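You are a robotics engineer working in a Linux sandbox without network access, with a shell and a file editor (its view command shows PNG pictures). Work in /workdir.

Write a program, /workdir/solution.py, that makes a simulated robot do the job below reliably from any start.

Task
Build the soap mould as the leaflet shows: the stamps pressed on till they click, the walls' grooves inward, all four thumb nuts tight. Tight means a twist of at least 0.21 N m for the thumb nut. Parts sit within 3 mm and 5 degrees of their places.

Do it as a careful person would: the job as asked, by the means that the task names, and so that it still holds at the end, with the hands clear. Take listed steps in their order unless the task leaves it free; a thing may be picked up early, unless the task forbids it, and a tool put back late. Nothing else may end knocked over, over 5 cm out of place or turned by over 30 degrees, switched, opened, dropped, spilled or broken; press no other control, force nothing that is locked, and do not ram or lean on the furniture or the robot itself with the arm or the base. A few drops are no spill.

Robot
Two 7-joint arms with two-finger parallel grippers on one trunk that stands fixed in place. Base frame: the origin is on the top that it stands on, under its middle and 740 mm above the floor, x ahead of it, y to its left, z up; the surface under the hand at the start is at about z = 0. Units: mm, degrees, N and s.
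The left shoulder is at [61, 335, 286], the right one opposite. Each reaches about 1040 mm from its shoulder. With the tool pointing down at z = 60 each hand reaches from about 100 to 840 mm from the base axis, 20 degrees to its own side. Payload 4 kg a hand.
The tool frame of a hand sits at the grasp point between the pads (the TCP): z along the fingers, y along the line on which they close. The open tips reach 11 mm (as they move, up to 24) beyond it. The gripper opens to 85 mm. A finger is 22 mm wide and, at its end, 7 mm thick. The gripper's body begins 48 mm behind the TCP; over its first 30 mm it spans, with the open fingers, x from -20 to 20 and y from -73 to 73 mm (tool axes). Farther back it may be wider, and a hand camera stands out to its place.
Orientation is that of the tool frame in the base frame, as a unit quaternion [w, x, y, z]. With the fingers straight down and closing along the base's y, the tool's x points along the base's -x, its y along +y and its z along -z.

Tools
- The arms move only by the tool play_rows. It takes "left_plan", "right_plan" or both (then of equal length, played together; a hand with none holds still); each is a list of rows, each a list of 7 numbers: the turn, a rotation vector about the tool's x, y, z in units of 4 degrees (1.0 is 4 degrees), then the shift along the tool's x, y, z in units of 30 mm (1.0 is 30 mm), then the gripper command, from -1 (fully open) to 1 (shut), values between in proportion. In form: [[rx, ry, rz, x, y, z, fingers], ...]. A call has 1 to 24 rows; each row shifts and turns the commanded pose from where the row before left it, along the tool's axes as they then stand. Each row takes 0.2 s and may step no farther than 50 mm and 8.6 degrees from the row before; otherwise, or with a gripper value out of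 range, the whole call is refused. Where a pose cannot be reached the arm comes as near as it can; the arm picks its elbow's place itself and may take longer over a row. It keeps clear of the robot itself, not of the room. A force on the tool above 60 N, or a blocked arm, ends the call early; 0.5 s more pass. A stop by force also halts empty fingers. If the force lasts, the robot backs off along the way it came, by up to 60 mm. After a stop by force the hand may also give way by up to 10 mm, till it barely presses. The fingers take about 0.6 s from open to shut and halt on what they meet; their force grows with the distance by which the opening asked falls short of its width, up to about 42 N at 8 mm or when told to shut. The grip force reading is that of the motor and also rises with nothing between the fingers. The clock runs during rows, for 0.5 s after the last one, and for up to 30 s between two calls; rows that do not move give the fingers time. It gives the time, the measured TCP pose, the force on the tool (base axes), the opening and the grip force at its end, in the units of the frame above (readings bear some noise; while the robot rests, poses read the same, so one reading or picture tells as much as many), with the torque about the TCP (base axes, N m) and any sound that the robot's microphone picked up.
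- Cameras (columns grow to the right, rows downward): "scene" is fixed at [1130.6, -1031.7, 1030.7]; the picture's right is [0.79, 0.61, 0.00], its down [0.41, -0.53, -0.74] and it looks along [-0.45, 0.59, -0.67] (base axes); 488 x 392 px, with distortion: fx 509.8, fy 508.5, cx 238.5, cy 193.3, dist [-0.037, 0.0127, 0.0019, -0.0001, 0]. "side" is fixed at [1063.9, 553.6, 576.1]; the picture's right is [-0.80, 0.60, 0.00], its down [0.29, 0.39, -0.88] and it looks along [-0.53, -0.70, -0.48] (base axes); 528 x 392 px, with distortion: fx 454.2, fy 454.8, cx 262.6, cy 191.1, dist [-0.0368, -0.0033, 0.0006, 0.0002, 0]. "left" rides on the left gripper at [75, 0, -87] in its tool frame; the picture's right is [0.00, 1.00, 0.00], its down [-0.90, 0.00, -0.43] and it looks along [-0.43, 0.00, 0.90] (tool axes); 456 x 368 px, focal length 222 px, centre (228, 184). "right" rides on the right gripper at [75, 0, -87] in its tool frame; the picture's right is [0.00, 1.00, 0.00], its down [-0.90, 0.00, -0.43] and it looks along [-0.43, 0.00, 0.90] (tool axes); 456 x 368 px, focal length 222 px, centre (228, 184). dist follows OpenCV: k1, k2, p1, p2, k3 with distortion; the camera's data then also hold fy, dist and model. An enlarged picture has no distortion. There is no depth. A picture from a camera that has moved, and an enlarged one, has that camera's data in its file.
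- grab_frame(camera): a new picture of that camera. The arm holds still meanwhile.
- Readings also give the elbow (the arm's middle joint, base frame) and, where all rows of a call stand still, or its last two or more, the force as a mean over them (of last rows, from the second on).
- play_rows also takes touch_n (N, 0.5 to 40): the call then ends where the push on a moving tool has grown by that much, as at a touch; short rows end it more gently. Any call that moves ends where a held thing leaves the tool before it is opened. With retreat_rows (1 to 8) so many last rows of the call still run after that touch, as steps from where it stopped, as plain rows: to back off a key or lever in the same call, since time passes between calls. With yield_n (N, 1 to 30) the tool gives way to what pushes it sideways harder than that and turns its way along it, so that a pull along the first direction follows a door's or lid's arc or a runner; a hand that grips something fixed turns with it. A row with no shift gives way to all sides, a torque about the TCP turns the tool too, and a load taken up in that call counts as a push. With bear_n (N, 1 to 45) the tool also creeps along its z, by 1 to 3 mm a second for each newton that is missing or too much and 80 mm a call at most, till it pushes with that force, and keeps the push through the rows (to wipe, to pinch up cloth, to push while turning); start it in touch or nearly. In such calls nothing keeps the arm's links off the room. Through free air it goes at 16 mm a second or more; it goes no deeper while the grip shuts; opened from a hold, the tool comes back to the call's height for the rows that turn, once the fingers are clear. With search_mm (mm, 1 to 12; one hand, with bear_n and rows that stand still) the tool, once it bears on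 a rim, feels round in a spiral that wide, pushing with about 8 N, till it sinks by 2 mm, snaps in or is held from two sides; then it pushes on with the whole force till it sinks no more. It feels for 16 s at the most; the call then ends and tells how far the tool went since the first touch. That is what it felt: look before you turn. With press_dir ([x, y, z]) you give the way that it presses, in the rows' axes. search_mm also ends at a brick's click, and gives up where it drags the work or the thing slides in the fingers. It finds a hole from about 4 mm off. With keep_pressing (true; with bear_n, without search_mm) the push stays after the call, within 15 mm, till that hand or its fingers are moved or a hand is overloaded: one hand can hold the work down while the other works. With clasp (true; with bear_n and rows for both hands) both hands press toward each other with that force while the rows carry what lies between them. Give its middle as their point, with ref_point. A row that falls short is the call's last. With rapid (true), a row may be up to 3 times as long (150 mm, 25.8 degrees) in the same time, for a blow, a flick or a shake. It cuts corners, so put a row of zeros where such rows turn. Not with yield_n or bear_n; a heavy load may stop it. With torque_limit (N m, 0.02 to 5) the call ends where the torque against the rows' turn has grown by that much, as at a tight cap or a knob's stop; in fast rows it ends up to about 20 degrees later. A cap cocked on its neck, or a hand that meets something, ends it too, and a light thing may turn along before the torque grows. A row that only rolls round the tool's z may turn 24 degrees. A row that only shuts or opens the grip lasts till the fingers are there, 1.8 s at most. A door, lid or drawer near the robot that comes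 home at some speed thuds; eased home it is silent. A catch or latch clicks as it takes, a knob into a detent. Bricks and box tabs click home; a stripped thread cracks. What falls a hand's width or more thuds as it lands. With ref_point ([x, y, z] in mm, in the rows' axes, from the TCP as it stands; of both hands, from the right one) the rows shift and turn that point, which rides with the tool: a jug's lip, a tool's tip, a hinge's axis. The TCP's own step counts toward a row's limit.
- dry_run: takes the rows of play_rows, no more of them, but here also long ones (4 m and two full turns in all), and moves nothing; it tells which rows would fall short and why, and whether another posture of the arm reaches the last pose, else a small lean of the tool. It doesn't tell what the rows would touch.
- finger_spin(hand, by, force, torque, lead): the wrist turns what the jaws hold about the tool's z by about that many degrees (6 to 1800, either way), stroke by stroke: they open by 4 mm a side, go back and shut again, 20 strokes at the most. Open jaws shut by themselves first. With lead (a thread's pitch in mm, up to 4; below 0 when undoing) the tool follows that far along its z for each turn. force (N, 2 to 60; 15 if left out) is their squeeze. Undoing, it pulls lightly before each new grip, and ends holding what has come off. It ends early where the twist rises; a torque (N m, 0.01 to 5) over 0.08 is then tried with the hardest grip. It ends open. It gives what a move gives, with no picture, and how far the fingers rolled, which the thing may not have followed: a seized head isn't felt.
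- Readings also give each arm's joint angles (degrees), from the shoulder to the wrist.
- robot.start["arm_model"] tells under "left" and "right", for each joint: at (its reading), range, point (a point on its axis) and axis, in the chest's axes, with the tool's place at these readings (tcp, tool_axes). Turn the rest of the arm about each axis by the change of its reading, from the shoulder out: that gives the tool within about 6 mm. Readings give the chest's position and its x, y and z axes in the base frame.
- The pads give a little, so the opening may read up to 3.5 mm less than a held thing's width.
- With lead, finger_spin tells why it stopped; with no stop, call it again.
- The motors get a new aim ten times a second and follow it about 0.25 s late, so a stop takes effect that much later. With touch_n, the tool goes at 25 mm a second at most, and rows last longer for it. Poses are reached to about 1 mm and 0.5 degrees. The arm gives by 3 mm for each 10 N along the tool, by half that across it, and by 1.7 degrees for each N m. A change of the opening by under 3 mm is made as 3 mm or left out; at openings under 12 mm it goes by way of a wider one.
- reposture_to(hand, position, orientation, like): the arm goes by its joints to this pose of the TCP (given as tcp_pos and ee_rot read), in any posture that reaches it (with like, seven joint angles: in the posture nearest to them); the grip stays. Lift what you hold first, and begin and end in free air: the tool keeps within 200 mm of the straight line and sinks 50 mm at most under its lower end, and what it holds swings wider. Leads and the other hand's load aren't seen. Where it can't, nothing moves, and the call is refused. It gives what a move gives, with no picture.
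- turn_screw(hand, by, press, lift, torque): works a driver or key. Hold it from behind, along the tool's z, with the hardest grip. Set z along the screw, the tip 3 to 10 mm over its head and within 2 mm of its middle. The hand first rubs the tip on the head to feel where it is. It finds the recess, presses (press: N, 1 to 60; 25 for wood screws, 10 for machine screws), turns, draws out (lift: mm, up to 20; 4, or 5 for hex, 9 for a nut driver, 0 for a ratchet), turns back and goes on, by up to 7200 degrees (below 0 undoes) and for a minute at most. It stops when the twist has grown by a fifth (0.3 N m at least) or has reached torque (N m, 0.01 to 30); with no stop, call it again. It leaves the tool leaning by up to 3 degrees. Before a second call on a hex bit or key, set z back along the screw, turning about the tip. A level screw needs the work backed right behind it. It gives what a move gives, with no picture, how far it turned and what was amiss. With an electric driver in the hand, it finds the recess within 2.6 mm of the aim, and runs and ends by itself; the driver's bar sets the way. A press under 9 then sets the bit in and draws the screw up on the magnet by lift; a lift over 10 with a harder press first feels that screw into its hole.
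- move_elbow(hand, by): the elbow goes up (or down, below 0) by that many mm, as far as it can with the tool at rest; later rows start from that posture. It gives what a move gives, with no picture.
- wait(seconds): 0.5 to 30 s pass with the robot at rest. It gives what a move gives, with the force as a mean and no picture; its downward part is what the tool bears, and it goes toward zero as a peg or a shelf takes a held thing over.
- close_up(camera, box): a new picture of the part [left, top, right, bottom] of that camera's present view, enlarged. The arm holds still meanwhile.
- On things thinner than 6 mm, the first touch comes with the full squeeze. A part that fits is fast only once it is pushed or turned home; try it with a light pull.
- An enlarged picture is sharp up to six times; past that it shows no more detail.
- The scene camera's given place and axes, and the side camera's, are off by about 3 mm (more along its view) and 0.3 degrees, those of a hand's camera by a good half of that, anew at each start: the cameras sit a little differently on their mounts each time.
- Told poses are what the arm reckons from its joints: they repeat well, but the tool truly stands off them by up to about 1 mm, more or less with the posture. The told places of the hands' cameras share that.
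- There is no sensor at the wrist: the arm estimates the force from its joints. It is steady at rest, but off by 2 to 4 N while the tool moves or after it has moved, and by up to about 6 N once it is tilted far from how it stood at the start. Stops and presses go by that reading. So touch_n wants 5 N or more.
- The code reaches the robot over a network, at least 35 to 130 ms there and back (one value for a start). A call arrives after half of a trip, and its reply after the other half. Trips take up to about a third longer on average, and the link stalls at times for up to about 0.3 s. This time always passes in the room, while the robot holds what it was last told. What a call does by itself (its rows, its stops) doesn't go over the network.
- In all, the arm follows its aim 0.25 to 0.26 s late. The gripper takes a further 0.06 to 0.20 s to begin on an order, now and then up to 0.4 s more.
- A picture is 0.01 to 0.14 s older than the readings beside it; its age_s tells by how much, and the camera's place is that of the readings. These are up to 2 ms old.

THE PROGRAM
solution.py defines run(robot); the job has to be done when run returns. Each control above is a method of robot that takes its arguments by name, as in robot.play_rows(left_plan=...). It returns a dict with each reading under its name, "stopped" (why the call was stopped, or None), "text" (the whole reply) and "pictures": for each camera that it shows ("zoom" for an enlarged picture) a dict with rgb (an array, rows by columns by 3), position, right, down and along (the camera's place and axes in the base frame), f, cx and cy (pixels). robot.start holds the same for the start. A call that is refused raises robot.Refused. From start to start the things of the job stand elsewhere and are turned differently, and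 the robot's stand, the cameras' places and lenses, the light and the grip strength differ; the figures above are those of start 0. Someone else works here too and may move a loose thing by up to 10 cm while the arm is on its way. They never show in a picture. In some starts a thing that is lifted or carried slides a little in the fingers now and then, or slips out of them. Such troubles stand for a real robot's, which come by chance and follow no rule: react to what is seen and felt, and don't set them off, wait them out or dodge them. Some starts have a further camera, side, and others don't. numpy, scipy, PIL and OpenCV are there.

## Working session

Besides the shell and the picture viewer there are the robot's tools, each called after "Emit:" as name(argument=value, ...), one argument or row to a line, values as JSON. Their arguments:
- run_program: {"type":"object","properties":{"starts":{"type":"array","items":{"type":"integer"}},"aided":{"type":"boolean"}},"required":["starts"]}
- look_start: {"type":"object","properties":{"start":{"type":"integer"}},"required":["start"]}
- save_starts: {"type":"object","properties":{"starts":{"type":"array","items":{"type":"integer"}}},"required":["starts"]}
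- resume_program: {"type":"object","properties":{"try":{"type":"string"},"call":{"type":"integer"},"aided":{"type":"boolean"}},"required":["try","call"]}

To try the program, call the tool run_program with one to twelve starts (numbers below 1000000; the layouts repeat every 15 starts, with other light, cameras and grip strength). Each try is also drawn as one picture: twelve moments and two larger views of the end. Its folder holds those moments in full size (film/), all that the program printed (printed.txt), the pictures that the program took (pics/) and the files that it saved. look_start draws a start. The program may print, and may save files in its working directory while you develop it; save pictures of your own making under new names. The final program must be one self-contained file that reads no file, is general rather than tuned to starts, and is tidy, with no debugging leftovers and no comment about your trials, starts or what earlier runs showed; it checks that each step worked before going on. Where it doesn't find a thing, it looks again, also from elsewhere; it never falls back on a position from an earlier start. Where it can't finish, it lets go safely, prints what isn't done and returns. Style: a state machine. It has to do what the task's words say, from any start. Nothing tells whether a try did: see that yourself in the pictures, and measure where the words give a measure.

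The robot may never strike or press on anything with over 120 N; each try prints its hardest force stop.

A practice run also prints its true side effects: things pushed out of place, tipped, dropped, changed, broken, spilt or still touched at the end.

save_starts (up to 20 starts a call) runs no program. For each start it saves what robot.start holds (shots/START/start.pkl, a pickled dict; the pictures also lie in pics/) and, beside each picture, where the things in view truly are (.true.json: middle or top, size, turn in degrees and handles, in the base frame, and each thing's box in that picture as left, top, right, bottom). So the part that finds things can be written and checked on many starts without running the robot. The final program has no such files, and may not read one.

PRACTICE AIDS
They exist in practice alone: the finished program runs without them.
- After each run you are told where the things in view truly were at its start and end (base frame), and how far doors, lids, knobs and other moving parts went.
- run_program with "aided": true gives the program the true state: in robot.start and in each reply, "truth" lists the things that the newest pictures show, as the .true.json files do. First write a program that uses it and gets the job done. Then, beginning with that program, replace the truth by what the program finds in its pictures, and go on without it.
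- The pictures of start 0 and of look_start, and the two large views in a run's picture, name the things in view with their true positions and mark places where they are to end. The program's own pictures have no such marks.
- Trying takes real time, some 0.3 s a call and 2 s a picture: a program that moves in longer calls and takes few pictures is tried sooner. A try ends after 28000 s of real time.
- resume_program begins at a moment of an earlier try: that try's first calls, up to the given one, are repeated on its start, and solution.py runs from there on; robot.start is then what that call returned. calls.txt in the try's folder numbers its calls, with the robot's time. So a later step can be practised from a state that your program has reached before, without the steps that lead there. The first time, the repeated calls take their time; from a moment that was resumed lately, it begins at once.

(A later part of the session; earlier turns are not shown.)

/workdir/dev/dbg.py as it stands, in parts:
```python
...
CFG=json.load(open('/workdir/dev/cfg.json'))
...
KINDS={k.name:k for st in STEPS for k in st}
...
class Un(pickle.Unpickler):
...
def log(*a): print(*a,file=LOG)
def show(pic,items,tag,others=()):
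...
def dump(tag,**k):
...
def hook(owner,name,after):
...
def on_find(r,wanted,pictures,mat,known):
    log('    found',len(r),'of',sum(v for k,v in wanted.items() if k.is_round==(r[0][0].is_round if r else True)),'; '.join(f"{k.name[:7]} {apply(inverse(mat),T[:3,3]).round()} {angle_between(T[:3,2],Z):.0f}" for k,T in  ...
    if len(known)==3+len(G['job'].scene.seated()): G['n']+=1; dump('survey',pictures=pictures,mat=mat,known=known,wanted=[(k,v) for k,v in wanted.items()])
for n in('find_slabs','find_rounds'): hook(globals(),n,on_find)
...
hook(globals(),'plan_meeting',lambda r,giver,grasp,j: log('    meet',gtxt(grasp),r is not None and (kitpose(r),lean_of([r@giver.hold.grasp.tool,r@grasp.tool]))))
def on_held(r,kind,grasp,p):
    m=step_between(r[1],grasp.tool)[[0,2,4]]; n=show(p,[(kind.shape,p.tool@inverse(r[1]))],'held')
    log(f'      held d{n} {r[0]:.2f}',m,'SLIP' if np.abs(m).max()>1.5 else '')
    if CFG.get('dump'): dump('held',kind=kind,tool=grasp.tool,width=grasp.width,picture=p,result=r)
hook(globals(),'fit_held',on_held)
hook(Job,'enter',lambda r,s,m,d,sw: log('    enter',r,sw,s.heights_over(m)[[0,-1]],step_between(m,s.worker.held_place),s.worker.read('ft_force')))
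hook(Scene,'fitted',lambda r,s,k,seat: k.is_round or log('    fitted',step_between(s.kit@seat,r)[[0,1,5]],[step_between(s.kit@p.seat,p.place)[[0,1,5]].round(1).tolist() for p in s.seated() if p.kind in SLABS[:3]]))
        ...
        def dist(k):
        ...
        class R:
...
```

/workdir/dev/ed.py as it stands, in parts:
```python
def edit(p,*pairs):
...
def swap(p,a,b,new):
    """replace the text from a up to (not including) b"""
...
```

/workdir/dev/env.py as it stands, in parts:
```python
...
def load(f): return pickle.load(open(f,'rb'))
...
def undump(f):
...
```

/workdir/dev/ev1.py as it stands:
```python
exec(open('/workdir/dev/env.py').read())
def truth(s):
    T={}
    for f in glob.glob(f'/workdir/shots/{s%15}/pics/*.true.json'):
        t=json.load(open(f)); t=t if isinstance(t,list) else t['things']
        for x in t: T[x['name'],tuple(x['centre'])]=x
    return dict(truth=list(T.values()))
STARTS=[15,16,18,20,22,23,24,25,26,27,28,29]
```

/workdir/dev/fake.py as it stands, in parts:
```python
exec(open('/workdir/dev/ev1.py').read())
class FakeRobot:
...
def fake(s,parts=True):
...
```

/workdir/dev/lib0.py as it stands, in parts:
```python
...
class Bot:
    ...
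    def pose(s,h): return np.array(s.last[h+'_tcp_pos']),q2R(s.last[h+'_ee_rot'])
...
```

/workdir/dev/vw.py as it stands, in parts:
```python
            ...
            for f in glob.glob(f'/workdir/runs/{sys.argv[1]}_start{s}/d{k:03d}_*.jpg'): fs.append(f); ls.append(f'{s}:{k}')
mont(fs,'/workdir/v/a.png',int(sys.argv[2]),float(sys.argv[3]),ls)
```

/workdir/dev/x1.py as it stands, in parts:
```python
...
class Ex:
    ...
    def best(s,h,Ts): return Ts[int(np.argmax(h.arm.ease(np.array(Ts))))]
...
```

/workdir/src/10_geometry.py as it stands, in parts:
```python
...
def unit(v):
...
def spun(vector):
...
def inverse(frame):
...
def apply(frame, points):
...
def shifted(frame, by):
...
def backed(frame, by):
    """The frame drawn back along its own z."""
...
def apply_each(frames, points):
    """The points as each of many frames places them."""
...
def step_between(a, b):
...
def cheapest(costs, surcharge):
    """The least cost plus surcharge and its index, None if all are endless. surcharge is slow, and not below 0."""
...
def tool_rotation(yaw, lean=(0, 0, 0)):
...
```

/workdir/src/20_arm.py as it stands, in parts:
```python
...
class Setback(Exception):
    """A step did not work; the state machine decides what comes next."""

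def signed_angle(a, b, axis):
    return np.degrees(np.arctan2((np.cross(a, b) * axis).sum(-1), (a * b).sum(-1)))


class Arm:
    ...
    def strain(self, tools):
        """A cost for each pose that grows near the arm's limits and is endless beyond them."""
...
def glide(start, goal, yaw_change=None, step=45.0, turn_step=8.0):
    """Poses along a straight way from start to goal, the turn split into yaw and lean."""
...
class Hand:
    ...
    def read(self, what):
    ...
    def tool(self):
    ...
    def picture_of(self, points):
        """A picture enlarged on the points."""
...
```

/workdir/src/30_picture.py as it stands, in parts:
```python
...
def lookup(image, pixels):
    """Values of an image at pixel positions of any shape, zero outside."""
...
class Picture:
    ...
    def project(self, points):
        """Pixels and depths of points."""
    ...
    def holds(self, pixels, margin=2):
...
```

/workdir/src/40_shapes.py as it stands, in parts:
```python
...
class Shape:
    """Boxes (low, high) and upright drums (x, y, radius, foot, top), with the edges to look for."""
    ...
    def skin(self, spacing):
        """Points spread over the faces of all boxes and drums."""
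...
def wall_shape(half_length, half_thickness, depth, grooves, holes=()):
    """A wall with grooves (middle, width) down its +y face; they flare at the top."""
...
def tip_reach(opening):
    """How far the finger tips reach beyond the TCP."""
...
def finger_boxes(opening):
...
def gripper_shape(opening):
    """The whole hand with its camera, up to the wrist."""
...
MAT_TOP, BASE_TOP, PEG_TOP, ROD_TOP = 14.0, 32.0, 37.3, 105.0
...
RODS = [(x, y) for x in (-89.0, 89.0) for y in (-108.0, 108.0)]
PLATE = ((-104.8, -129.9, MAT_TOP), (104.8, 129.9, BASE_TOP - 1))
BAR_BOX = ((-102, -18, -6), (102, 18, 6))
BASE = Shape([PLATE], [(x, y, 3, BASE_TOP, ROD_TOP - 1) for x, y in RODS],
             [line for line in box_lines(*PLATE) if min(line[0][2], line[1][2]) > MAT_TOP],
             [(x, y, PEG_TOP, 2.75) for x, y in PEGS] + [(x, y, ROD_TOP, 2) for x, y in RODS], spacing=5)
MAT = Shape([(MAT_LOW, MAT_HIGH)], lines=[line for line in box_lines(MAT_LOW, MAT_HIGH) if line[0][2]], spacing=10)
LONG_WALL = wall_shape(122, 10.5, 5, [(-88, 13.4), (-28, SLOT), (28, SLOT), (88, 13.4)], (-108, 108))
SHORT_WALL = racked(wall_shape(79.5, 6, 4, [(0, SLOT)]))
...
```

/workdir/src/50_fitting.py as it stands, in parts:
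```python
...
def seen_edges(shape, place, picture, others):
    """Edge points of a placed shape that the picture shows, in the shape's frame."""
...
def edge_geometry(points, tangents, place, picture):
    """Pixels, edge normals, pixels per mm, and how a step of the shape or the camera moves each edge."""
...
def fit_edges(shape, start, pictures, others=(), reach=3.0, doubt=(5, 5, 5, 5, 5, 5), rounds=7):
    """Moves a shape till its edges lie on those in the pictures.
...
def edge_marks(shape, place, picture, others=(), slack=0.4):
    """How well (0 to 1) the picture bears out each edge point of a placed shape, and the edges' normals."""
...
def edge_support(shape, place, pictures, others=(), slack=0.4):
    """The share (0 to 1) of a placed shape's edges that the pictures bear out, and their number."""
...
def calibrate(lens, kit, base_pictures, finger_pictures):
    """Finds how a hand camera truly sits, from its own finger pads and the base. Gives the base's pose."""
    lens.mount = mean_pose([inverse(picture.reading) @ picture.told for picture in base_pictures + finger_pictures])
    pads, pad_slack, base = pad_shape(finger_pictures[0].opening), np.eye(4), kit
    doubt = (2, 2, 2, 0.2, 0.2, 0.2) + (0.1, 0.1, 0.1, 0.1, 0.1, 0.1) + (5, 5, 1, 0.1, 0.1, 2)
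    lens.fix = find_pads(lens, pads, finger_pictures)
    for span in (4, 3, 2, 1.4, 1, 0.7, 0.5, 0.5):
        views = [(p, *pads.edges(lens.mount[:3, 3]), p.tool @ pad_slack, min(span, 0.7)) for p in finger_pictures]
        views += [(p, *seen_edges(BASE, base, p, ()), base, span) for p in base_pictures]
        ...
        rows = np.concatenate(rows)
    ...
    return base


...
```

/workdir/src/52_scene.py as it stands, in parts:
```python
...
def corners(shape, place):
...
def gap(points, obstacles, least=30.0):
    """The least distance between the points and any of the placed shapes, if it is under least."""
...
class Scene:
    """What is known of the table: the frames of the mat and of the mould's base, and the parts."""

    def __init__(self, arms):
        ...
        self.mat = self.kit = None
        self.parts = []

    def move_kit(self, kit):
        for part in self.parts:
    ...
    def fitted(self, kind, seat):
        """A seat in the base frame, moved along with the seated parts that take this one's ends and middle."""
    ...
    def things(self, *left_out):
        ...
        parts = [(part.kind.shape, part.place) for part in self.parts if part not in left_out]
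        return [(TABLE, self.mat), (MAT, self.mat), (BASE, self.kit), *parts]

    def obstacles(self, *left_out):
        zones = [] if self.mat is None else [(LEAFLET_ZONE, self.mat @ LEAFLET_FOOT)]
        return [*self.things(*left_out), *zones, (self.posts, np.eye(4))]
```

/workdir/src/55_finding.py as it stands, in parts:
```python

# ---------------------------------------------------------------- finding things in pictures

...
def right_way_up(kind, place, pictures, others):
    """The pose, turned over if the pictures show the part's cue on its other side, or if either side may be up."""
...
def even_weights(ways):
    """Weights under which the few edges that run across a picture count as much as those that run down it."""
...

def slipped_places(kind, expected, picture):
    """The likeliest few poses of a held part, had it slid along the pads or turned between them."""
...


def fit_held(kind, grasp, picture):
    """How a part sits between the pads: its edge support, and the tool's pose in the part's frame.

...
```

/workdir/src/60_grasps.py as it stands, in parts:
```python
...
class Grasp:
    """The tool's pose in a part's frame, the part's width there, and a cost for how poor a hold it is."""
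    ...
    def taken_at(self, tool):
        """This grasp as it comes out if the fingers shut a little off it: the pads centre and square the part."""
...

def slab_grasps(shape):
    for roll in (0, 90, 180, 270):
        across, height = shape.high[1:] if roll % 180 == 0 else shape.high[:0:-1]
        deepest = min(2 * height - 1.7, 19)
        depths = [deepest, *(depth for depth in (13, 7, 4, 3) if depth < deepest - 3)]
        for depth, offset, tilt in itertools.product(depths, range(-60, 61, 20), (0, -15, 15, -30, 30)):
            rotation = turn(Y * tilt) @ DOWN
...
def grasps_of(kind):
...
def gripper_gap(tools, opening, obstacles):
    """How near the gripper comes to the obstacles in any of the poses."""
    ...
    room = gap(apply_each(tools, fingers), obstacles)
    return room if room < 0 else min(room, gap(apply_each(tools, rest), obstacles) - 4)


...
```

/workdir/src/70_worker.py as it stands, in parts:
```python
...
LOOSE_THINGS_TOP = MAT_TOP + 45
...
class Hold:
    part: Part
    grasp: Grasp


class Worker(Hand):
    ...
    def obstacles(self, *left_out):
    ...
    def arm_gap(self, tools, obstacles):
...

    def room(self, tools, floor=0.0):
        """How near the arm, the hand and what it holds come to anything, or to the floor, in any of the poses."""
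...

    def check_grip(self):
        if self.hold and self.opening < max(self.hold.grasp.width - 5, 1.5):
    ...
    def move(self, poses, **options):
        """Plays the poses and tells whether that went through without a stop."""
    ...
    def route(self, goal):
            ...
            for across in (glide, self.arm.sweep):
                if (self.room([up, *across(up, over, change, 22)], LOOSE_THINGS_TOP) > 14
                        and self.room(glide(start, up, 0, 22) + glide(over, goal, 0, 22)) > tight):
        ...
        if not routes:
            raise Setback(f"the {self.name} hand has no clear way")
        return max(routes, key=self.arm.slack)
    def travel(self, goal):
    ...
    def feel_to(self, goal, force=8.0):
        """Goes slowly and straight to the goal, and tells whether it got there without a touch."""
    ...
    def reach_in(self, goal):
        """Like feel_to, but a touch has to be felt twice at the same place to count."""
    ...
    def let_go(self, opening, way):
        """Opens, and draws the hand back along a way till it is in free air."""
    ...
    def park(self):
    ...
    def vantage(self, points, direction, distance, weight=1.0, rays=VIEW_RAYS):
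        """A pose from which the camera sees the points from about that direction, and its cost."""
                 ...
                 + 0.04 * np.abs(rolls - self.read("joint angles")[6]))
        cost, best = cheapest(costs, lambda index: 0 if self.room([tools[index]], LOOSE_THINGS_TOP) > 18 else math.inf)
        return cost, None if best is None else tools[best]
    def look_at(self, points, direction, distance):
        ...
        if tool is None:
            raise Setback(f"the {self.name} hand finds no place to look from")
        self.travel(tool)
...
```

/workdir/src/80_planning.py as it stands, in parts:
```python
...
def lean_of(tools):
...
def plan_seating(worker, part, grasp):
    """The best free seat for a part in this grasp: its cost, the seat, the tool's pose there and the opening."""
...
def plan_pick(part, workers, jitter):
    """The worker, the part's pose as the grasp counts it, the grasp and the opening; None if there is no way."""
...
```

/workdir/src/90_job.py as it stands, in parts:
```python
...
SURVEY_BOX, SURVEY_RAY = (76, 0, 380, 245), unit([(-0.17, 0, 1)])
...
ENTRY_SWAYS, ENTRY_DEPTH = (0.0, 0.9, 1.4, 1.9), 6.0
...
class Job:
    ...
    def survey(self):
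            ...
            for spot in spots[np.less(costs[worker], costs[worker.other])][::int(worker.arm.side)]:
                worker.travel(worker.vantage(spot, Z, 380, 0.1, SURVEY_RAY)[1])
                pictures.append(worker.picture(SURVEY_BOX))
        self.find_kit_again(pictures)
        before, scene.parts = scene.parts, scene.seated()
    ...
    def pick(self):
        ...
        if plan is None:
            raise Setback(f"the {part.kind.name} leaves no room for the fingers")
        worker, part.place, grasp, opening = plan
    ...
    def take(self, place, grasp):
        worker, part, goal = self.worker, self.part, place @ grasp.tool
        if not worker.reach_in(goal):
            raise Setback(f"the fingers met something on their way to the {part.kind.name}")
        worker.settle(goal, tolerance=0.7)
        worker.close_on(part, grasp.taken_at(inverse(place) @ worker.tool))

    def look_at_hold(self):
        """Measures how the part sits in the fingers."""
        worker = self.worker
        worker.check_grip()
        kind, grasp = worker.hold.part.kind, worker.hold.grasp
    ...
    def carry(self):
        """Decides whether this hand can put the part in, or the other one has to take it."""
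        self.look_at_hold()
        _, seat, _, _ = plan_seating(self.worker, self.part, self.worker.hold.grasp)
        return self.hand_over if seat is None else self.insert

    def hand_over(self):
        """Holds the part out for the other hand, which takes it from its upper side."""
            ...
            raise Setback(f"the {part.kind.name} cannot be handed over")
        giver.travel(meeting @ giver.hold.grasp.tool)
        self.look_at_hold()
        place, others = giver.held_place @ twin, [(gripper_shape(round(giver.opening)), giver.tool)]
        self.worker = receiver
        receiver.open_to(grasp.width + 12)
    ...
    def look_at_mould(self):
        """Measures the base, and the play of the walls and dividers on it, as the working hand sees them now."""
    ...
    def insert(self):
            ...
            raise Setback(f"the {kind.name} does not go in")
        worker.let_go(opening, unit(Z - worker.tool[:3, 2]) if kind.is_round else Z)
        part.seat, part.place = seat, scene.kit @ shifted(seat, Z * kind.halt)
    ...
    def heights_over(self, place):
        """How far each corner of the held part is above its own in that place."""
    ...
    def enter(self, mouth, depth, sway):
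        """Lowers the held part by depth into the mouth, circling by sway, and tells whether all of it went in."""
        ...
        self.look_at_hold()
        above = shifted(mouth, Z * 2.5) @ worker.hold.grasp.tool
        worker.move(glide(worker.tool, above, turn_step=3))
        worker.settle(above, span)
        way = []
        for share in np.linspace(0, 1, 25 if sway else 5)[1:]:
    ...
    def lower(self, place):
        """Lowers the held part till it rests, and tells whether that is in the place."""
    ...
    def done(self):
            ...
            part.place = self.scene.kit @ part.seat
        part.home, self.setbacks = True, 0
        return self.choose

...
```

```bash
cd /workdir
python3 dev/sb.py 022 42:0,1,2,3 | cut -c1-170; python3 dev/sb.py 022 33:1 44:0 | sed 's/ held d[0-9]* 0\.[0-9]* //g' | cut -c1-230;  python3 dev/sb.py 022 44:1 38:4 | cut -c1-150; grep " base " runs/022_start37/log.txt | head -3
```

```text
== 42 0
 inspect d[12, 13, 14] mint stamp 0.8 [69.1 -233.5 20.4] tilt 0 yaw 126.9
 pick ('right', 'grasp [0. 0. 18.9] from 0 w30 c3', 'open', (46.0), 'lean', 0)
 reach_in failed [-0.3 0.4 -8.2 -0.2 -0.2 0.1] [-0.6 -2.4 -0.1]
 SETBACK the fingers met something on their way to the mint stamp
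== 42 1
 inspect d[41, 42, 43] mint stamp 0.8 [67.7 -234.3 19.8] tilt 0 yaw -52.1
 pick ('right', 'grasp [0. 0. 18.9] from 0 w30 c3', 'open', (46.0), 'lean', 0)
 reach_in failed [0.6 0.5 -8.3 0.1 0.1 0.0] [-0.8 -0.9 1.5]
 SETBACK the fingers met something on their way to the mint stamp
== 42 2
 inspect d[46, 47, 48] mint stamp 0.8 [68.7 -233.9 20. ] tilt 0 yaw -7.9
 pick ('right', 'grasp [0. 0. 18.9] from 0 w30 c3', 'open', (46.0), 'lean', 1)
 reach_in failed [-0.0 -0.9 -8.3 -0.2 -0.0 0.0] [0.2 -1.2 0.6]
 SETBACK the fingers met something on their way to the mint stamp
== 42 3
 inspect d[61, 62, 63] mint stamp 0.8 [68.5 -233.7 20.3] tilt 0 yaw -59.9
 pick ('right', 'grasp [0. 0. 18.9] from 0 w30 c3', 'open', (46.0), 'lean', 0)
 reach_in failed [-0.1 -0.1 -8.2 0.1 -0.1 -0.0] [-0.8 -1.2 -0.1]
 SETBACK the fingers met something on their way to the mint stamp
== 33 1
 inspect d[67, 68, 69, 70] long wall 0.8 [-88.5 -269.1 36.2] tilt 0 yaw -177.1
 pick ('right', 'grasp [4. 0. 27.3] from 0 w21 c0', 'open', (37.0), 'lean', 0)
[-0.07 0.57 0.44] [1.21 -1.24 -0.87]  look_at_mould d[74] support 0.84/270 [0.3 0.2 0.1] tilt 0 yaw 0.0
 fitted [0. 0. 0.] []
[-1.05 1.1 -0.07] [-0.17 0.86 1.19]  enter True 0.0 [-4.7 -9.8] [-0.3 0.3 -7.3 -0.0 1.2 -0.2] [0. -0.7 0.9]
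[0.58 -0.85 0.82]  lower False [-1.4 -0.3 0.4 0.1 0.9 -0.0] [0.2 -1.2 2.5]
[-0.48 -0.15 -1.79] SLIP[-0.08 0.84 0.93]  enter True 0.9 [-4.6 -8.9 ] [-0.4 -0.2 -6.7 0.1 1.0 0.1] [0.7 1. 0.6]
[-0.15 -0.8 1.17]  lower False [-0.1 -0.4 -0.3 0.0 1.5 0.0] [-0.7 1.6 -0.4]
[0.06 0.13 -1.2 ] [-0.07 0.83 0.55]  enter True 1.4 [-5.9 -7.3] [-0.7 -0.1 -6.6 -0.1 0.3 0.2] [1.1 0.1 0.3]
[0.05 -0.75 1.04]  lower False [-0.7 0.3 -0.5 0.1 1.5 -0.1] [1.3 -2.3 4.1]
[-0.15 -0.35 -2.03] SLIP[0.07 0.21 -0.1 ]  enter True 1.9 [-6.3 -5.3 ] [-0.5 -0.2 -5.8 0.2 -0.2 -0.1] [1. 0.2 -0.9]
[-0.12 -0.23 1.4 ]  lower False [-0.6 -0.0 -0.3 0.0 1.2 -0.2] [0.6 0.8 3.7]
 SETBACK the long wall does not go in
== 44 0
 inspect d[109, 110, 111, 112] short wall 0.9 [1. -233.6 37.1] tilt 0 yaw -180.0
 pick ('right', 'grasp [-16. 0. 27.5] from 0 w12 c6', 'open', (28.0), 'lean', 0)
[0.18 -0.13 -0.21] [0.07 -0.01 -0.18]  look_at_mould d[116] support 0.77/198 [0.7 0.1 0.1] tilt 0 yaw 0.1
 fitted [-0.0 -0.0 -0.0] [[-0.2, -0.2, -0.2], [-0.1, -0.1, -0.3], [-0.0, 0.1, -0.1]]
[-0.02 -0.09 0.08] [0.03 -0.02 0.04]  enter True 0.0 [-5.6 -5.5] [-0.5 -0.4 -5.5 -0.0 -0.0 0.0] [-1.2 -1.9 0.1]
[-0.16 2.4 -7.77] SLIP lower False [3.7 -0.1 0.1 0.0 -7.8 0.0] [-2.3 -0.7 6.6]
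[-0.14 0.1 -0.01] [0.04 -0.09 -0.06]  enter True 0.9 [-6.1 -5.9] [-0.2 -0.4 -6.0 0.1 -0.0 0.1] [-1.2 -1.7 -0.4]
[-1.36 -2.57 10.29] SLIP lower False [-3.9 0.1 32.7 0.0 10.2 0.0] [-2.4 -2.1 1.3]
[0.13 -0.26 0.56] [-0.1 0.19 -0.2 ]  enter True 1.4 [-6.1 -5.8] [0.4 -0.0 -5.9 0.1 -0.1 0.1] [-0.6 -2. 1. ]
[-1. 4.57 -11.47] SLIP lower False [5.7 -0.2 -0.4 -0.0 -11.5 -0.2 ] [1.5 -1.8 5.3]
[0.13 -3.98 9.91] SLIP[0.32 -0.9 1.4 ]  enter True 1.9 [-3.5 -7.5] [-0.8 -0.1 -5.5 -0.0 1.4 0.1] [-2. -1.8 1.8]
[-0.78 4.05 -11.05] SLIP lower False [4.9 -0.4 -0.2 -0.3 -10.7 -0.3 ] [-1.5 -0.9 7. ]
 SETBACK the short wall does not go in
== 44 1
 inspect d[149, 150] long divider 0.3 [1.9 153.3 22.9] tilt 79 yaw -0.9
 SETBACK the long divider is not where it was
== 38 4
 inspect d[217, 218] clamp bar 0.8 [1.9 363.4 29.1] tilt 179 yaw 179.9
 pick None
 SETBACK the clamp bar leaves no room for the fingers
    base [446. -39.   1.]
  SETBACK the right camera does not show the base clearly
    base [447. -34.   1.]
```

```bash
cd /workdir; cat > /tmp/a5.py <<'E'
exec(open('/workdir/dev/fake.py').read())
job=fake(23); sc=job.scene; L,R=job.workers
part=max([p for p in sc.parts if p.kind.name=='clamp bar'],key=lambda p:p.place[1,3]); sc.parts=[part]
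part.place=right_way_up(part.kind,part.place,[],[]); ob=sc.obstacles(part)
rows=[]
for g in grasps_of(part.kind):
    T=part.place@g.tool
    if lean_of(T)>40: continue
    way=[backed(T,b) for b in(0,12,28,45)]
    st=R.arm.strain([T,way[-1]]).sum()
    if st<1e9: rows.append((g.cost,g.tool[:3,3].round(),lean_of(T).round(),st.round(),[round(gripper_gap(way,g.width+7,[o]),1) for o in ob[-2:]],round(R.arm_gap(way,ob))))
for r in sorted(rows,key=lambda r:-min(*r[4],r[5]-4))[:6]: print(r)
print(plan_pick(part,[R,L],lambda n:np.zeros(n)) is not None)
d=undump(glob.glob('/workdir/runs/022_start38/p*_survey.pkl')[0]); print([ (p.tool[:3,3].round().tolist(),int(lean_of(p.tool))) for p in d['pictures'] if p.tool[1,3]>150]); print(step_between(sc.mat,d['mat']))
# top view of the mat at rail height
d=undump(sorted(glob.glob('/workdir/runs/022_start40/p*_survey.pkl'))[-1]); mat=d['mat']
xs,ys=np.meshgrid(np.arange(-120,230,0.7),np.arange(-400,400,0.7),indexing='ij'); P=apply(mat,np.stack([xs,ys,0*xs+25],-1)); out=np.zeros((*xs.shape,3),np.uint8); best=np.full(xs.shape,1e9)
for p in d['pictures']:
    uv=p.project(P)[0]; dist=np.linalg.norm((P-p.eye)[...,:2],axis=-1)+1e6*(~p.holds(uv)|(uv[...,1]>0.88*p.size[1])); m=(dist<best)&(dist<1e5); out[m]=lookup(p.rgb,uv)[m]; best[m]=dist[m]
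for y in range(-400,400,50): cv2.putText(out,str(y),(int((y+400)/0.7),12),0,0.35,(255,255,0)); out[14:22,int((y+400)/0.7)]=255
for x in range(-100,230,50): cv2.putText(out,str(x),(10,int((x+120)/0.7)+4),0,0.35,(255,255,0)); out[int((x+120)/0.7),:8]=255
cv2.imwrite('/workdir/v/a.png',out[...,::-1])
E
timeout 500 python3 -u /tmp/a5.py
```

```text
(np.float64(18.0), array([-56.,   0.,  18.]), np.float64(0.0), np.float64(0.0), [26.0, np.float64(-2.2)], 12)
(np.float64(30.81553398058253), array([-56.,   0.,  22.]), np.float64(0.0), np.float64(0.0), [26.0, np.float64(-2.2)], 13)
(np.float64(42.46601941747573), array([-56.,   0.,  25.]), np.float64(0.0), np.float64(0.0), [26.0, np.float64(-2.2)], 15)
(np.float64(46.349514563106794), array([-56.,   0.,  26.]), np.float64(0.0), np.float64(0.0), [26.0, np.float64(-2.2)], 15)
(np.float64(12.0), array([-44.,  -0.,  18.]), np.float64(0.0), np.float64(0.0), [26.0, np.float64(-13.0)], 6)
(np.float64(24.81553398058253), array([-44.,  -0.,  22.]), np.float64(0.0), np.float64(0.0), [26.0, np.float64(-13.0)], 7)
False
[([162.0, 184.0, 301.0], 0), ([423.0, 223.0, 302.0], 0), ([369.0, 336.0, 293.0], 11), ([-70.0, 179.0, 240.0], 35), ([186.0, 570.0, 272.0], 23)]
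[ 0.04  0.58  0.29  0.03 -0.03  0.03]
```

View /workdir/v/a.png

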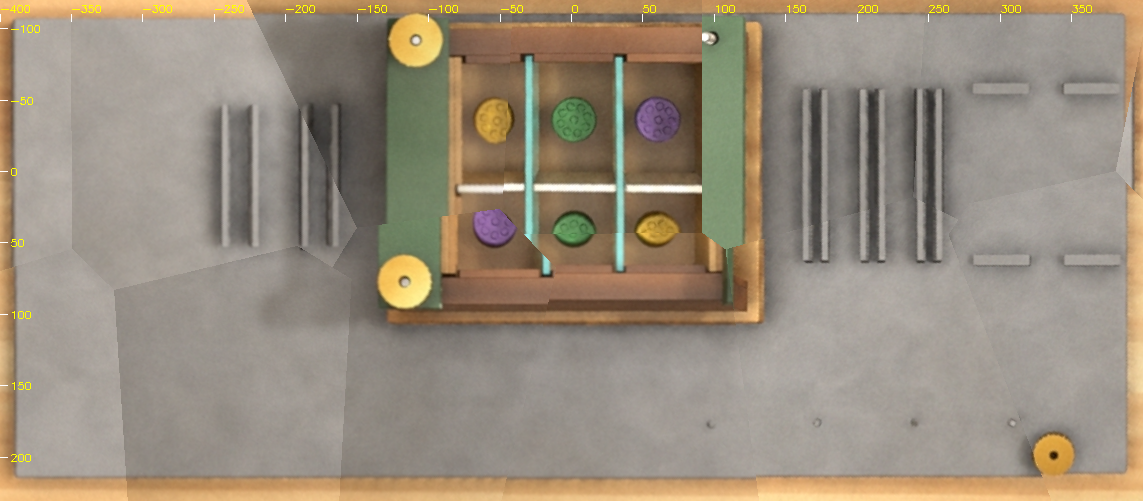

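```bash
cd /workdir; python3 - <<'E'
from dev.ed import *
edit('src/40_shapes.py',("LONG_WALL = wall_shape(",'''RACKS = Shape([((2.3 - half_x, y + side * apart - 2.5, MAT_TOP), (2.3 + half_x, y + side * apart + 2.5, MAT_TOP + 12))
               for half_x, apart, ys in ((50, 10.5, (-232.3, -176.3)), (60, 6.5, (170, 210, 250)))
               for y in ys for side in (-1, 1)]
              + [((x - 3, y - 20, MAT_TOP), (x + 3, y + 20, MAT_TOP + 10)) for x in (-58, 62) for y in (300, 364)])
LONG_WALL = wall_shape('''),
("PLATE = (","ROD_POINTS = np.array([(x, y, z) for x, y in RODS for z in np.linspace(BASE_TOP, ROD_TOP - 2, 12)])\nPLATE = ("))
edit('src/52_scene.py',("        self.parts = []\n","        self.parts, self.felt = [], []\n"),
("(MAT, self.mat), (BASE, self.kit), *parts]","(MAT, self.mat), (RACKS, self.mat), (BASE, self.kit), *parts]"),
("*zones, (self.posts","*zones, *self.felt, (self.posts"),
('''"""What is known of the table: the frames of the mat and of the mould's base, and the parts."""''','''"""What is known of the table: the frames of the mat and the mould's base, the parts, and what fingers ran into."""'''))
edit('src/60_grasps.py',("range(-60, 61, 20), (0, -15","offsets, (0, -15"),
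("def slab_grasps(shape):\n","def slab_grasps(shape):\n    offsets = [offset for offset in range(-80, 81, 20) if abs(offset) < shape.high[0] - 15]\n"),
('''    return room if room < 0 else min(room, gap(apply_each(tools, rest), obstacles) - 4)
''','''    if room < -2:
        return room
    for rods in (apply(place, ROD_POINTS) for shape, place in obstacles if shape is BASE):
        room = min(room, gap(rods, [(gripper_shape(round(opening)), tool) for tool in tools]) - 6)
    return min(room, gap(apply_each(tools, rest), obstacles) - 4)
'''))
edit('src/50_fitting.py',("for span in (4, 3, 2, 1.4, 1, 0.7, 0.5, 0.5):","for span in (10, 8, 6, 4, 3, 2, 1.4, 1, 0.7, 0.5, 0.5):"))
edit('src/20_arm.py',('''def signed_angle''','''class NoWay(Setback):
    """A hand cannot get to a pose, and has not moved."""


def signed_angle'''))
edit('src/70_worker.py',('raise Setback(f"the {self.name} hand has no clear way")','raise NoWay(f"the {self.name} hand has no clear way")'),
('raise Setback(f"the {self.name} hand finds no place','raise NoWay(f"the {self.name} hand finds no place'),
('''    part: Part
    grasp: Grasp
''','''    """A part in a hand, with counts of how often its way was planned and its seat tried."""

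    part: Part
    grasp: Grasp
    plans: int = 0
    tries: int = 0
'''),
("        cost, best = cheapest(costs, lambda index: 0 if","        costs[tools[:, 0, 3] < self.arm.shoulder[0] + 20] = math.inf\n        cost, best = cheapest(costs, lambda index: 0 if"),
("22)], LOOSE_THINGS_TOP) > 14","22)], wary=True) > 14"),("self.room([tools[index]], LOOSE_THINGS_TOP)","self.room([tools[index]], wary=True)"))
swap('src/70_worker.py','    def room(self','    def check_grip','''    def room(self, tools, wary=False):
        """How near the arm, the hand and what it holds come to anything in any of the poses.

        If wary, it allows for loose things having been moved and for the held one hanging lower.
        """
        obstacles, points = self.obstacles(), apply_each(tools, gripper_shape(round(self.opening)).skin(12.0))
        if self.hold:
            shape = self.hold.part.kind.shape
            held = apply_each(tools @ inverse(self.hold.grasp.tool), shape.skin(10.0))
            points = np.concatenate([points, held, held - wary * Z * (5 + 0.3 * shape.high[0])], 1)
        return min(gap(points, obstacles), self.arm_gap(tools, obstacles), points[..., 2].min() - wary * LOOSE_THINGS_TOP)

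''')
swap('src/55_finding.py','def fit_held(','','''def fit_between_pads(kind, guess, picture, doubt):
    """Fits a held part, which the pads leave free only to slide along them and to turn about their line of closing."""
    picture.jaw_margin = -2.5
    closing = np.abs(picture.tool[:3, 1] @ guess[:3, :3]).round()
    return fit_edges(kind.shape, guess, [picture], (), 1.5, np.r_[1 - closing, closing] * doubt + 0.01)


def fit_held(kind, expected, picture):
    """Where a held part is, even if it has slipped: its edge support and its pose."""
    def fit(guess):
        place = fit_between_pads(kind, guess, picture, (2, 2, 2, 3, 3, 3))
        marks, normals = edge_marks(kind.shape, place, picture, (), 0.5)
        return 0.4 + (marks - 0.4) @ even_weights(normals), place

    near = fit(expected)
    far = max(map(fit, slipped_places(kind, expected, picture)), key=lambda entry: entry[0])
    return far if far[0] > near[0] + (0.05 if kind.is_round else 0.12) else near


def edge_shift(shape, before, after, picture):
    """How far, in mm across the view, the edges of a shape move at most between two poses."""
    points, tangents = seen_edges(shape, before, picture, ())
    pixels, normals, scale, _ = edge_geometry(points, tangents, before, picture)
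    return np.abs(((picture.project(apply(after, points))[0] - pixels) * normals).sum(1) / scale).max(initial=0)
''')
swap('src/90_job.py','    def look_at_hold(self):','    def hand_over(self):','''    def look_at_hold(self, doubt=(1, 0, 0, 0, 0, 0)):
        """Measures how the part sits in the fingers, and tells whether it has stayed as it was.

        The hand's own camera sees a slab edge on: that shows a slip, but not how it went.
        """
        worker, kind = self.worker, self.part.kind
        worker.check_grip()
        picture = worker.picture_of(corners(kind.shape, worker.held_place))
        expected = picture.tool @ inverse(worker.hold.grasp.tool)
        if not kind.is_round:
            expected = fit_between_pads(kind, expected, picture, doubt)
        support, place = fit_held(kind, expected, picture)
        if kind.is_round and support < 0.4:
            raise Setback(f"the {kind.name} is not clearly seen in the fingers")
        stayed = support > 0.4 and edge_shift(kind.shape, expected, place, picture) < 2
        if stayed or kind.is_round:
            worker.hold.grasp = Grasp(inverse(place if kind.is_round else expected) @ picture.tool, worker.hold.grasp.width)
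        return stayed

    def look_from_side(self):
        """Shows a slab that has slipped to the other hand's camera, to learn how it sits now."""
        worker, shape = self.worker, self.part.kind.shape
        worker.feel_to(shifted(worker.tool, Z * 40), 25)
        worker.travel(pose(self.scene.kit[:3, 3] + (60, 60 * worker.arm.side, 200), tool_rotation(180)))
        outline = apply(worker.tool, list(itertools.product((-150, 150), (0,), (-25, 85))))
        picture = worker.other.look_at(outline, 0.7 * Z - worker.arm.side * Y, 260)
        worker.other.park()
        worker.check_grip()
        support, place = fit_from_side(self.part.kind, worker.held_place, worker.tool, worker.opening, picture)
        if support < 0.45:
            raise Setback(f"the {self.part.kind.name} is not clearly seen in the fingers")
        worker.hold.grasp = worker.hold.grasp.taken_at(inverse(place) @ worker.tool)
        self.look_at_hold((1, 0.7, 0.7, 0.15, 0.15, 0.15))

    def carry(self):
        """Decides whether this hand can put the part in, or the other one has to take it."""
        if not self.look_at_hold() and not self.part.kind.is_round:
            self.look_from_side()
        self.worker.hold.plans += 1
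        if self.worker.hold.plans > 8:
            raise Setback(f"the {self.part.kind.name} keeps slipping")
        _, seat, _, _ = plan_seating(self.worker, self.part, self.worker.hold.grasp)
        return self.hand_over if seat is None else self.insert

''')
edit('src/90_job.py',("        worker, shape = self.worker, self.part.kind.shape\n        worker.feel_to(shifted(worker.tool, Z * 40), 25)","        worker = self.worker\n        worker.feel_to(shifted(worker.tool, Z * 40), 25)"),
('''        giver.travel(meeting @ giver.hold.grasp.tool)
        self.look_at_hold()
''','''        giver.travel(meeting @ giver.hold.grasp.tool)
        if not self.look_at_hold():
            return self.carry
'''),
('''        if not worker.reach_in(goal):
            raise Setback(f"the fingers met something on their way to the {part.kind.name}")
''','''        if not worker.reach_in(goal):
            self.scene.felt.append((Shape(list(finger_boxes(worker.opening))[:2]), backed(worker.tool, -36)))
            raise Setback(f"the fingers met something on their way to the {part.kind.name}")
'''),
("        part.home, self.setbacks = True, 0\n","        part.home, self.setbacks, self.scene.felt = True, 0, []\n"),
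('''            raise Setback(f"the {part.kind.name} leaves no room''','''            self.scene.felt = []
            raise Setback(f"the {part.kind.name} leaves no room'''),
('''                worker.travel(worker.vantage(spot, Z, 380, 0.1, SURVEY_RAY)[1])
                pictures.append(worker.picture(SURVEY_BOX))
''','''                with contextlib.suppress(NoWay):
                    worker.travel(worker.vantage(spot, Z, 380, 0.1, SURVEY_RAY)[1])
                    pictures.append(worker.picture(SURVEY_BOX))
'''))
swap('src/90_job.py','''        self.look_at_hold()
        self.look_at_mould()''','''        worker.let_go(opening, unit(Z''','''        if not self.look_at_hold():
            return self.carry
        self.look_at_mould()
        place, entry = scene.fitted(kind, target), kind.entry - kind.halt
        worker.travel(shifted(place, Z * (entry + 18)) @ worker.hold.grasp.tool)
        if not self.look_at_hold():
            return self.carry
        self.link.heard, sway = "", ENTRY_SWAYS[worker.hold.tries]
        worker.hold.tries += 1
        seated = self.enter(shifted(place, Z * entry), min(entry, ENTRY_DEPTH), sway) and self.lower(place)
        if not seated and "snap" not in self.link.heard:
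            worker.feel_to(shifted(worker.tool, Z * (entry + 15 - self.heights_over(place).min())), 25)
            if worker.hold.tries == len(ENTRY_SWAYS):
                raise Setback(f"the {kind.name} does not go in")
            return self.carry
''')
edit('src/90_job.py',('''        self.look_at_hold()
        above = shifted(mouth, Z * 2.5) @ worker.hold.grasp.tool
        worker.move(glide(worker.tool, above, turn_step=3))
''','''        above = shifted(mouth, Z * 2.5) @ worker.hold.grasp.tool
        if not worker.feel_to(above, 14):
            return False
'''),
('''        self.look_at_hold()
        return self.heights_over(mouth).max() < -0.5 * depth
''','''        return (self.look_at_hold() or self.part.kind.is_round) and self.heights_over(mouth).max() < -0.5 * depth
'''),
('''        self.look_at_hold()
        return self.heights_over(place).max() < 2
''','''        if not self.part.kind.is_round:
            return height < 6
        self.look_at_hold()
        return self.heights_over(place).max() < 2
'''))
swap('src/55_finding.py','def slipped_places(','def fit_between_pads','''def slips(tool, opening, pitch_step, shift_step):
    """The turns between the pads, and the shifts along them, that a held part may have made."""
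    pivot = tool @ pose(Z * (tip_reach(opening) - 8))
    shifts = np.stack(np.meshgrid(np.arange(-12, 12.1, shift_step), 0, np.arange(-9, 16, shift_step)), -1)
    return ([pivot @ spun(Y * pitch) @ inverse(pivot) for pitch in np.arange(-42, 43, pitch_step)],
            shifts.reshape(-1, 3) @ tool[:3, :3].T)


def slipped_places(kind, expected, picture, turns, shifts, others=()):
    """The likeliest few poses of a held part after one of the turns and one of the shifts."""
    coarse, guesses = picture.coarse(expected[:3, 3], 1 / np.linalg.norm(shifts[1] - shifts[0])), []
    for place in turns @ expected:
        points, tangents = seen_edges(kind.shape, place, picture, others)
        ways = np.subtract(*coarse.project(apply(place, [points + 0.1 * tangents, points]))[0])
        scores = coarse.marks(coarse.project(apply(place, points) + shifts[:, None])[0], ways) @ even_weights(ways)
        guesses.append((scores.max(), shifted(place, shifts[scores.argmax()])))
    return [place for _, place in sorted(guesses, key=lambda guess: -guess[0])[:5]]


''')
edit('src/55_finding.py',("    far = max(map(fit, slipped_places(kind, expected, picture)), key=lambda entry: entry[0])\n",
"    guesses = slipped_places(kind, expected, picture, *slips(picture.tool, picture.opening, 1.5, 0.7))\n    far = max(map(fit, guesses), key=lambda entry: entry[0])\n"),
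('def edge_shift(','''def fit_from_side(kind, expected, tool, opening, picture):
    """Where a slab is that the hand in the picture holds: its edge support and its pose."""
    hand = [(gripper_shape(round(opening)), tool)]
    closing = np.abs(tool[:3, 1] @ expected[:3, :3]).round()
    doubt = np.r_[3 - 2.5 * closing, 0.3 + 3 * closing]
    places = [fit_edges(kind.shape, guess, [picture], hand, 2.5, doubt)
              for guess in slipped_places(kind, expected, picture, *slips(tool, opening, 1.0, 1.2), hand)]
    return max(((edge_support(kind.shape, place, [picture], hand, 0.6)[0], place) for place in places),
               key=lambda entry: entry[0])


def edge_shift('''))
swap('dev/dbg.py','def on_held(',"hook(Job,'enter'",'''def on_held(r,kind,expected,p):
    m=step_between(inverse(r[1])@p.tool,inverse(expected)@p.tool)[[0,2,4]]; n=show(p,[(kind.shape,r[1])],'held'); e=edge_shift(kind.shape,expected,r[1],p)
    log(f'      held d{n} {r[0]:.2f} {e:.1f}',m.round(1) if e>1 else '','SLIP' if e>2 or r[0]<0.4 else '')
    if CFG.get('dump') and (e>1 or r[0]<0.5): dump('held',kind=kind,expected=expected,picture=p,result=r)
hook(globals(),'fit_held',on_held)
def on_side(r,kind,expected,tool,opening,p):
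    n=show(p,[(kind.shape,r[1])],'side'); log(f'    SIDE d{n} {r[0]:.2f}',step_between(inverse(r[1])@tool,inverse(expected)@tool).round(1)); dump('side',kind=kind,expected=expected,tool=tool,opening=opening,picture=p)
hook(globals(),'fit_from_side',on_side)
''')
edit('dev/dbg.py',("len(known)==3+","len(known)==4+"))
E
cat > /tmp/a6.py <<'E'
exec(open('/workdir/dev/ev1.py').read())
import re
for s in sys.argv[1:]:
    nom=None; line=''; t0=time.time(); cnt=0
    for l in open(f'/workdir/runs/022_start{s}/log.txt'):
        if '] carry' in l:
            if 'X' in line or 'L' in line: print(s,line)
            nom=None; line=''; k=0
        m=re.search(r'held d(\d+)',l)
        if not m: continue
        k+=1
        if k>4: continue
        f=f'/workdir/runs/022_start{s}/p{int(m.group(1)):03d}_held.pkl'
        if KINDS[load(f)['kind'][1]].is_round: continue
        d=undump(f); kind,p=d['kind'],d['picture']; cnt+=1
        if nom is None: nom=d['tool']; line=f"d{m.group(1)} {kind.name}: "
        e=fit_between_pads(kind,p.tool@inverse(nom),p,(1,0,0,0,0,0)); su,T=fit_held(kind,e,p); sh=edge_shift(kind.shape,e,T,p)
        line+=f"{su:.2f}/{sh:.1f}"+('X' if sh>2 or su<0.4 else 'L' if sh>1.5 or su<0.5 else '')+' '
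        if sh<2: nom=inverse(e)@p.tool
    print(s,cnt,'looks',round((time.time()-t0)/cnt,2))
E
(timeout 550 python3 -u /tmp/a6.py 30 31 32 33 35 37 > /tmp/o1 2>&1 & timeout 550 python3 -u /tmp/a6.py 38 39 40 41 42 44 > /tmp/o2 2>&1; wait); cat /tmp/o1 /tmp/o2
```

```text
30 d84 long wall: 0.67/1.8L 0.83/0.7 0.80/0.6 0.78/1.3 
30 36 looks 0.63
31 d115 short wall: 0.77/0.6 0.83/0.6 0.74/3.2X 0.77/3.9X 
31 d126 long divider: 0.75/2.5X 0.70/0.9 0.70/0.9 0.74/0.6 
31 50 looks 0.54
32 d105 short wall: 0.87/12.6X 
32 d116 short wall: 0.87/0.0 0.80/2.5X 0.82/2.7X 0.81/2.5X 
32 39 looks 0.58
33 d72 long wall: 0.67/1.1 0.63/1.3 0.69/0.3 0.64/2.0X 
33 d93 long wall: 0.63/0.3 0.59/0.8 0.55/1.5 0.57/1.6L 
33 40 looks 0.63
35 36 looks 0.62
37 d67 long wall: 0.65/1.5 0.59/2.3X 0.61/2.1X 0.63/2.0L 
37 36 looks 0.61
38 d67 long wall: 0.65/2.9X 0.65/1.7L 0.49/1.7L 0.51/1.4 
38 46 looks 0.67
39 d98 long wall: 0.65/2.0X 0.54/3.0X 0.58/2.6X 0.68/1.5L 
39 d113 short wall: 0.87/1.1 0.69/3.1X 0.74/3.1X 0.86/4.3X 
39 d130 short wall: 0.76/0.6 0.82/2.4X 0.83/2.9X 0.87/2.4X 
39 39 looks 0.68
40 d114 short wall: 0.82/1.9L 0.84/2.3X 0.85/2.4X 0.84/2.2X 
40 54 looks 0.58
41 d67 long wall: 0.82/9.9X 0.74/9.9X 0.61/9.8X 0.69/8.8X 
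41 d117 long divider: 0.80/18.1X 0.78/8.7X 0.73/6.9X 0.72/10.5X 
41 d140 long divider: 0.73/1.0 0.70/2.6X 0.71/2.6X 0.70/2.0L 
41 d158 long divider: 0.75/0.8 0.73/0.3 0.78/14.2X 0.70/0.4 
41 52 looks 0.59
42 20 looks 0.66
44 d155 long divider: 0.86/1.2 0.84/1.3 0.73/2.1X 0.69/0.5 
44 44 looks 0.56
```

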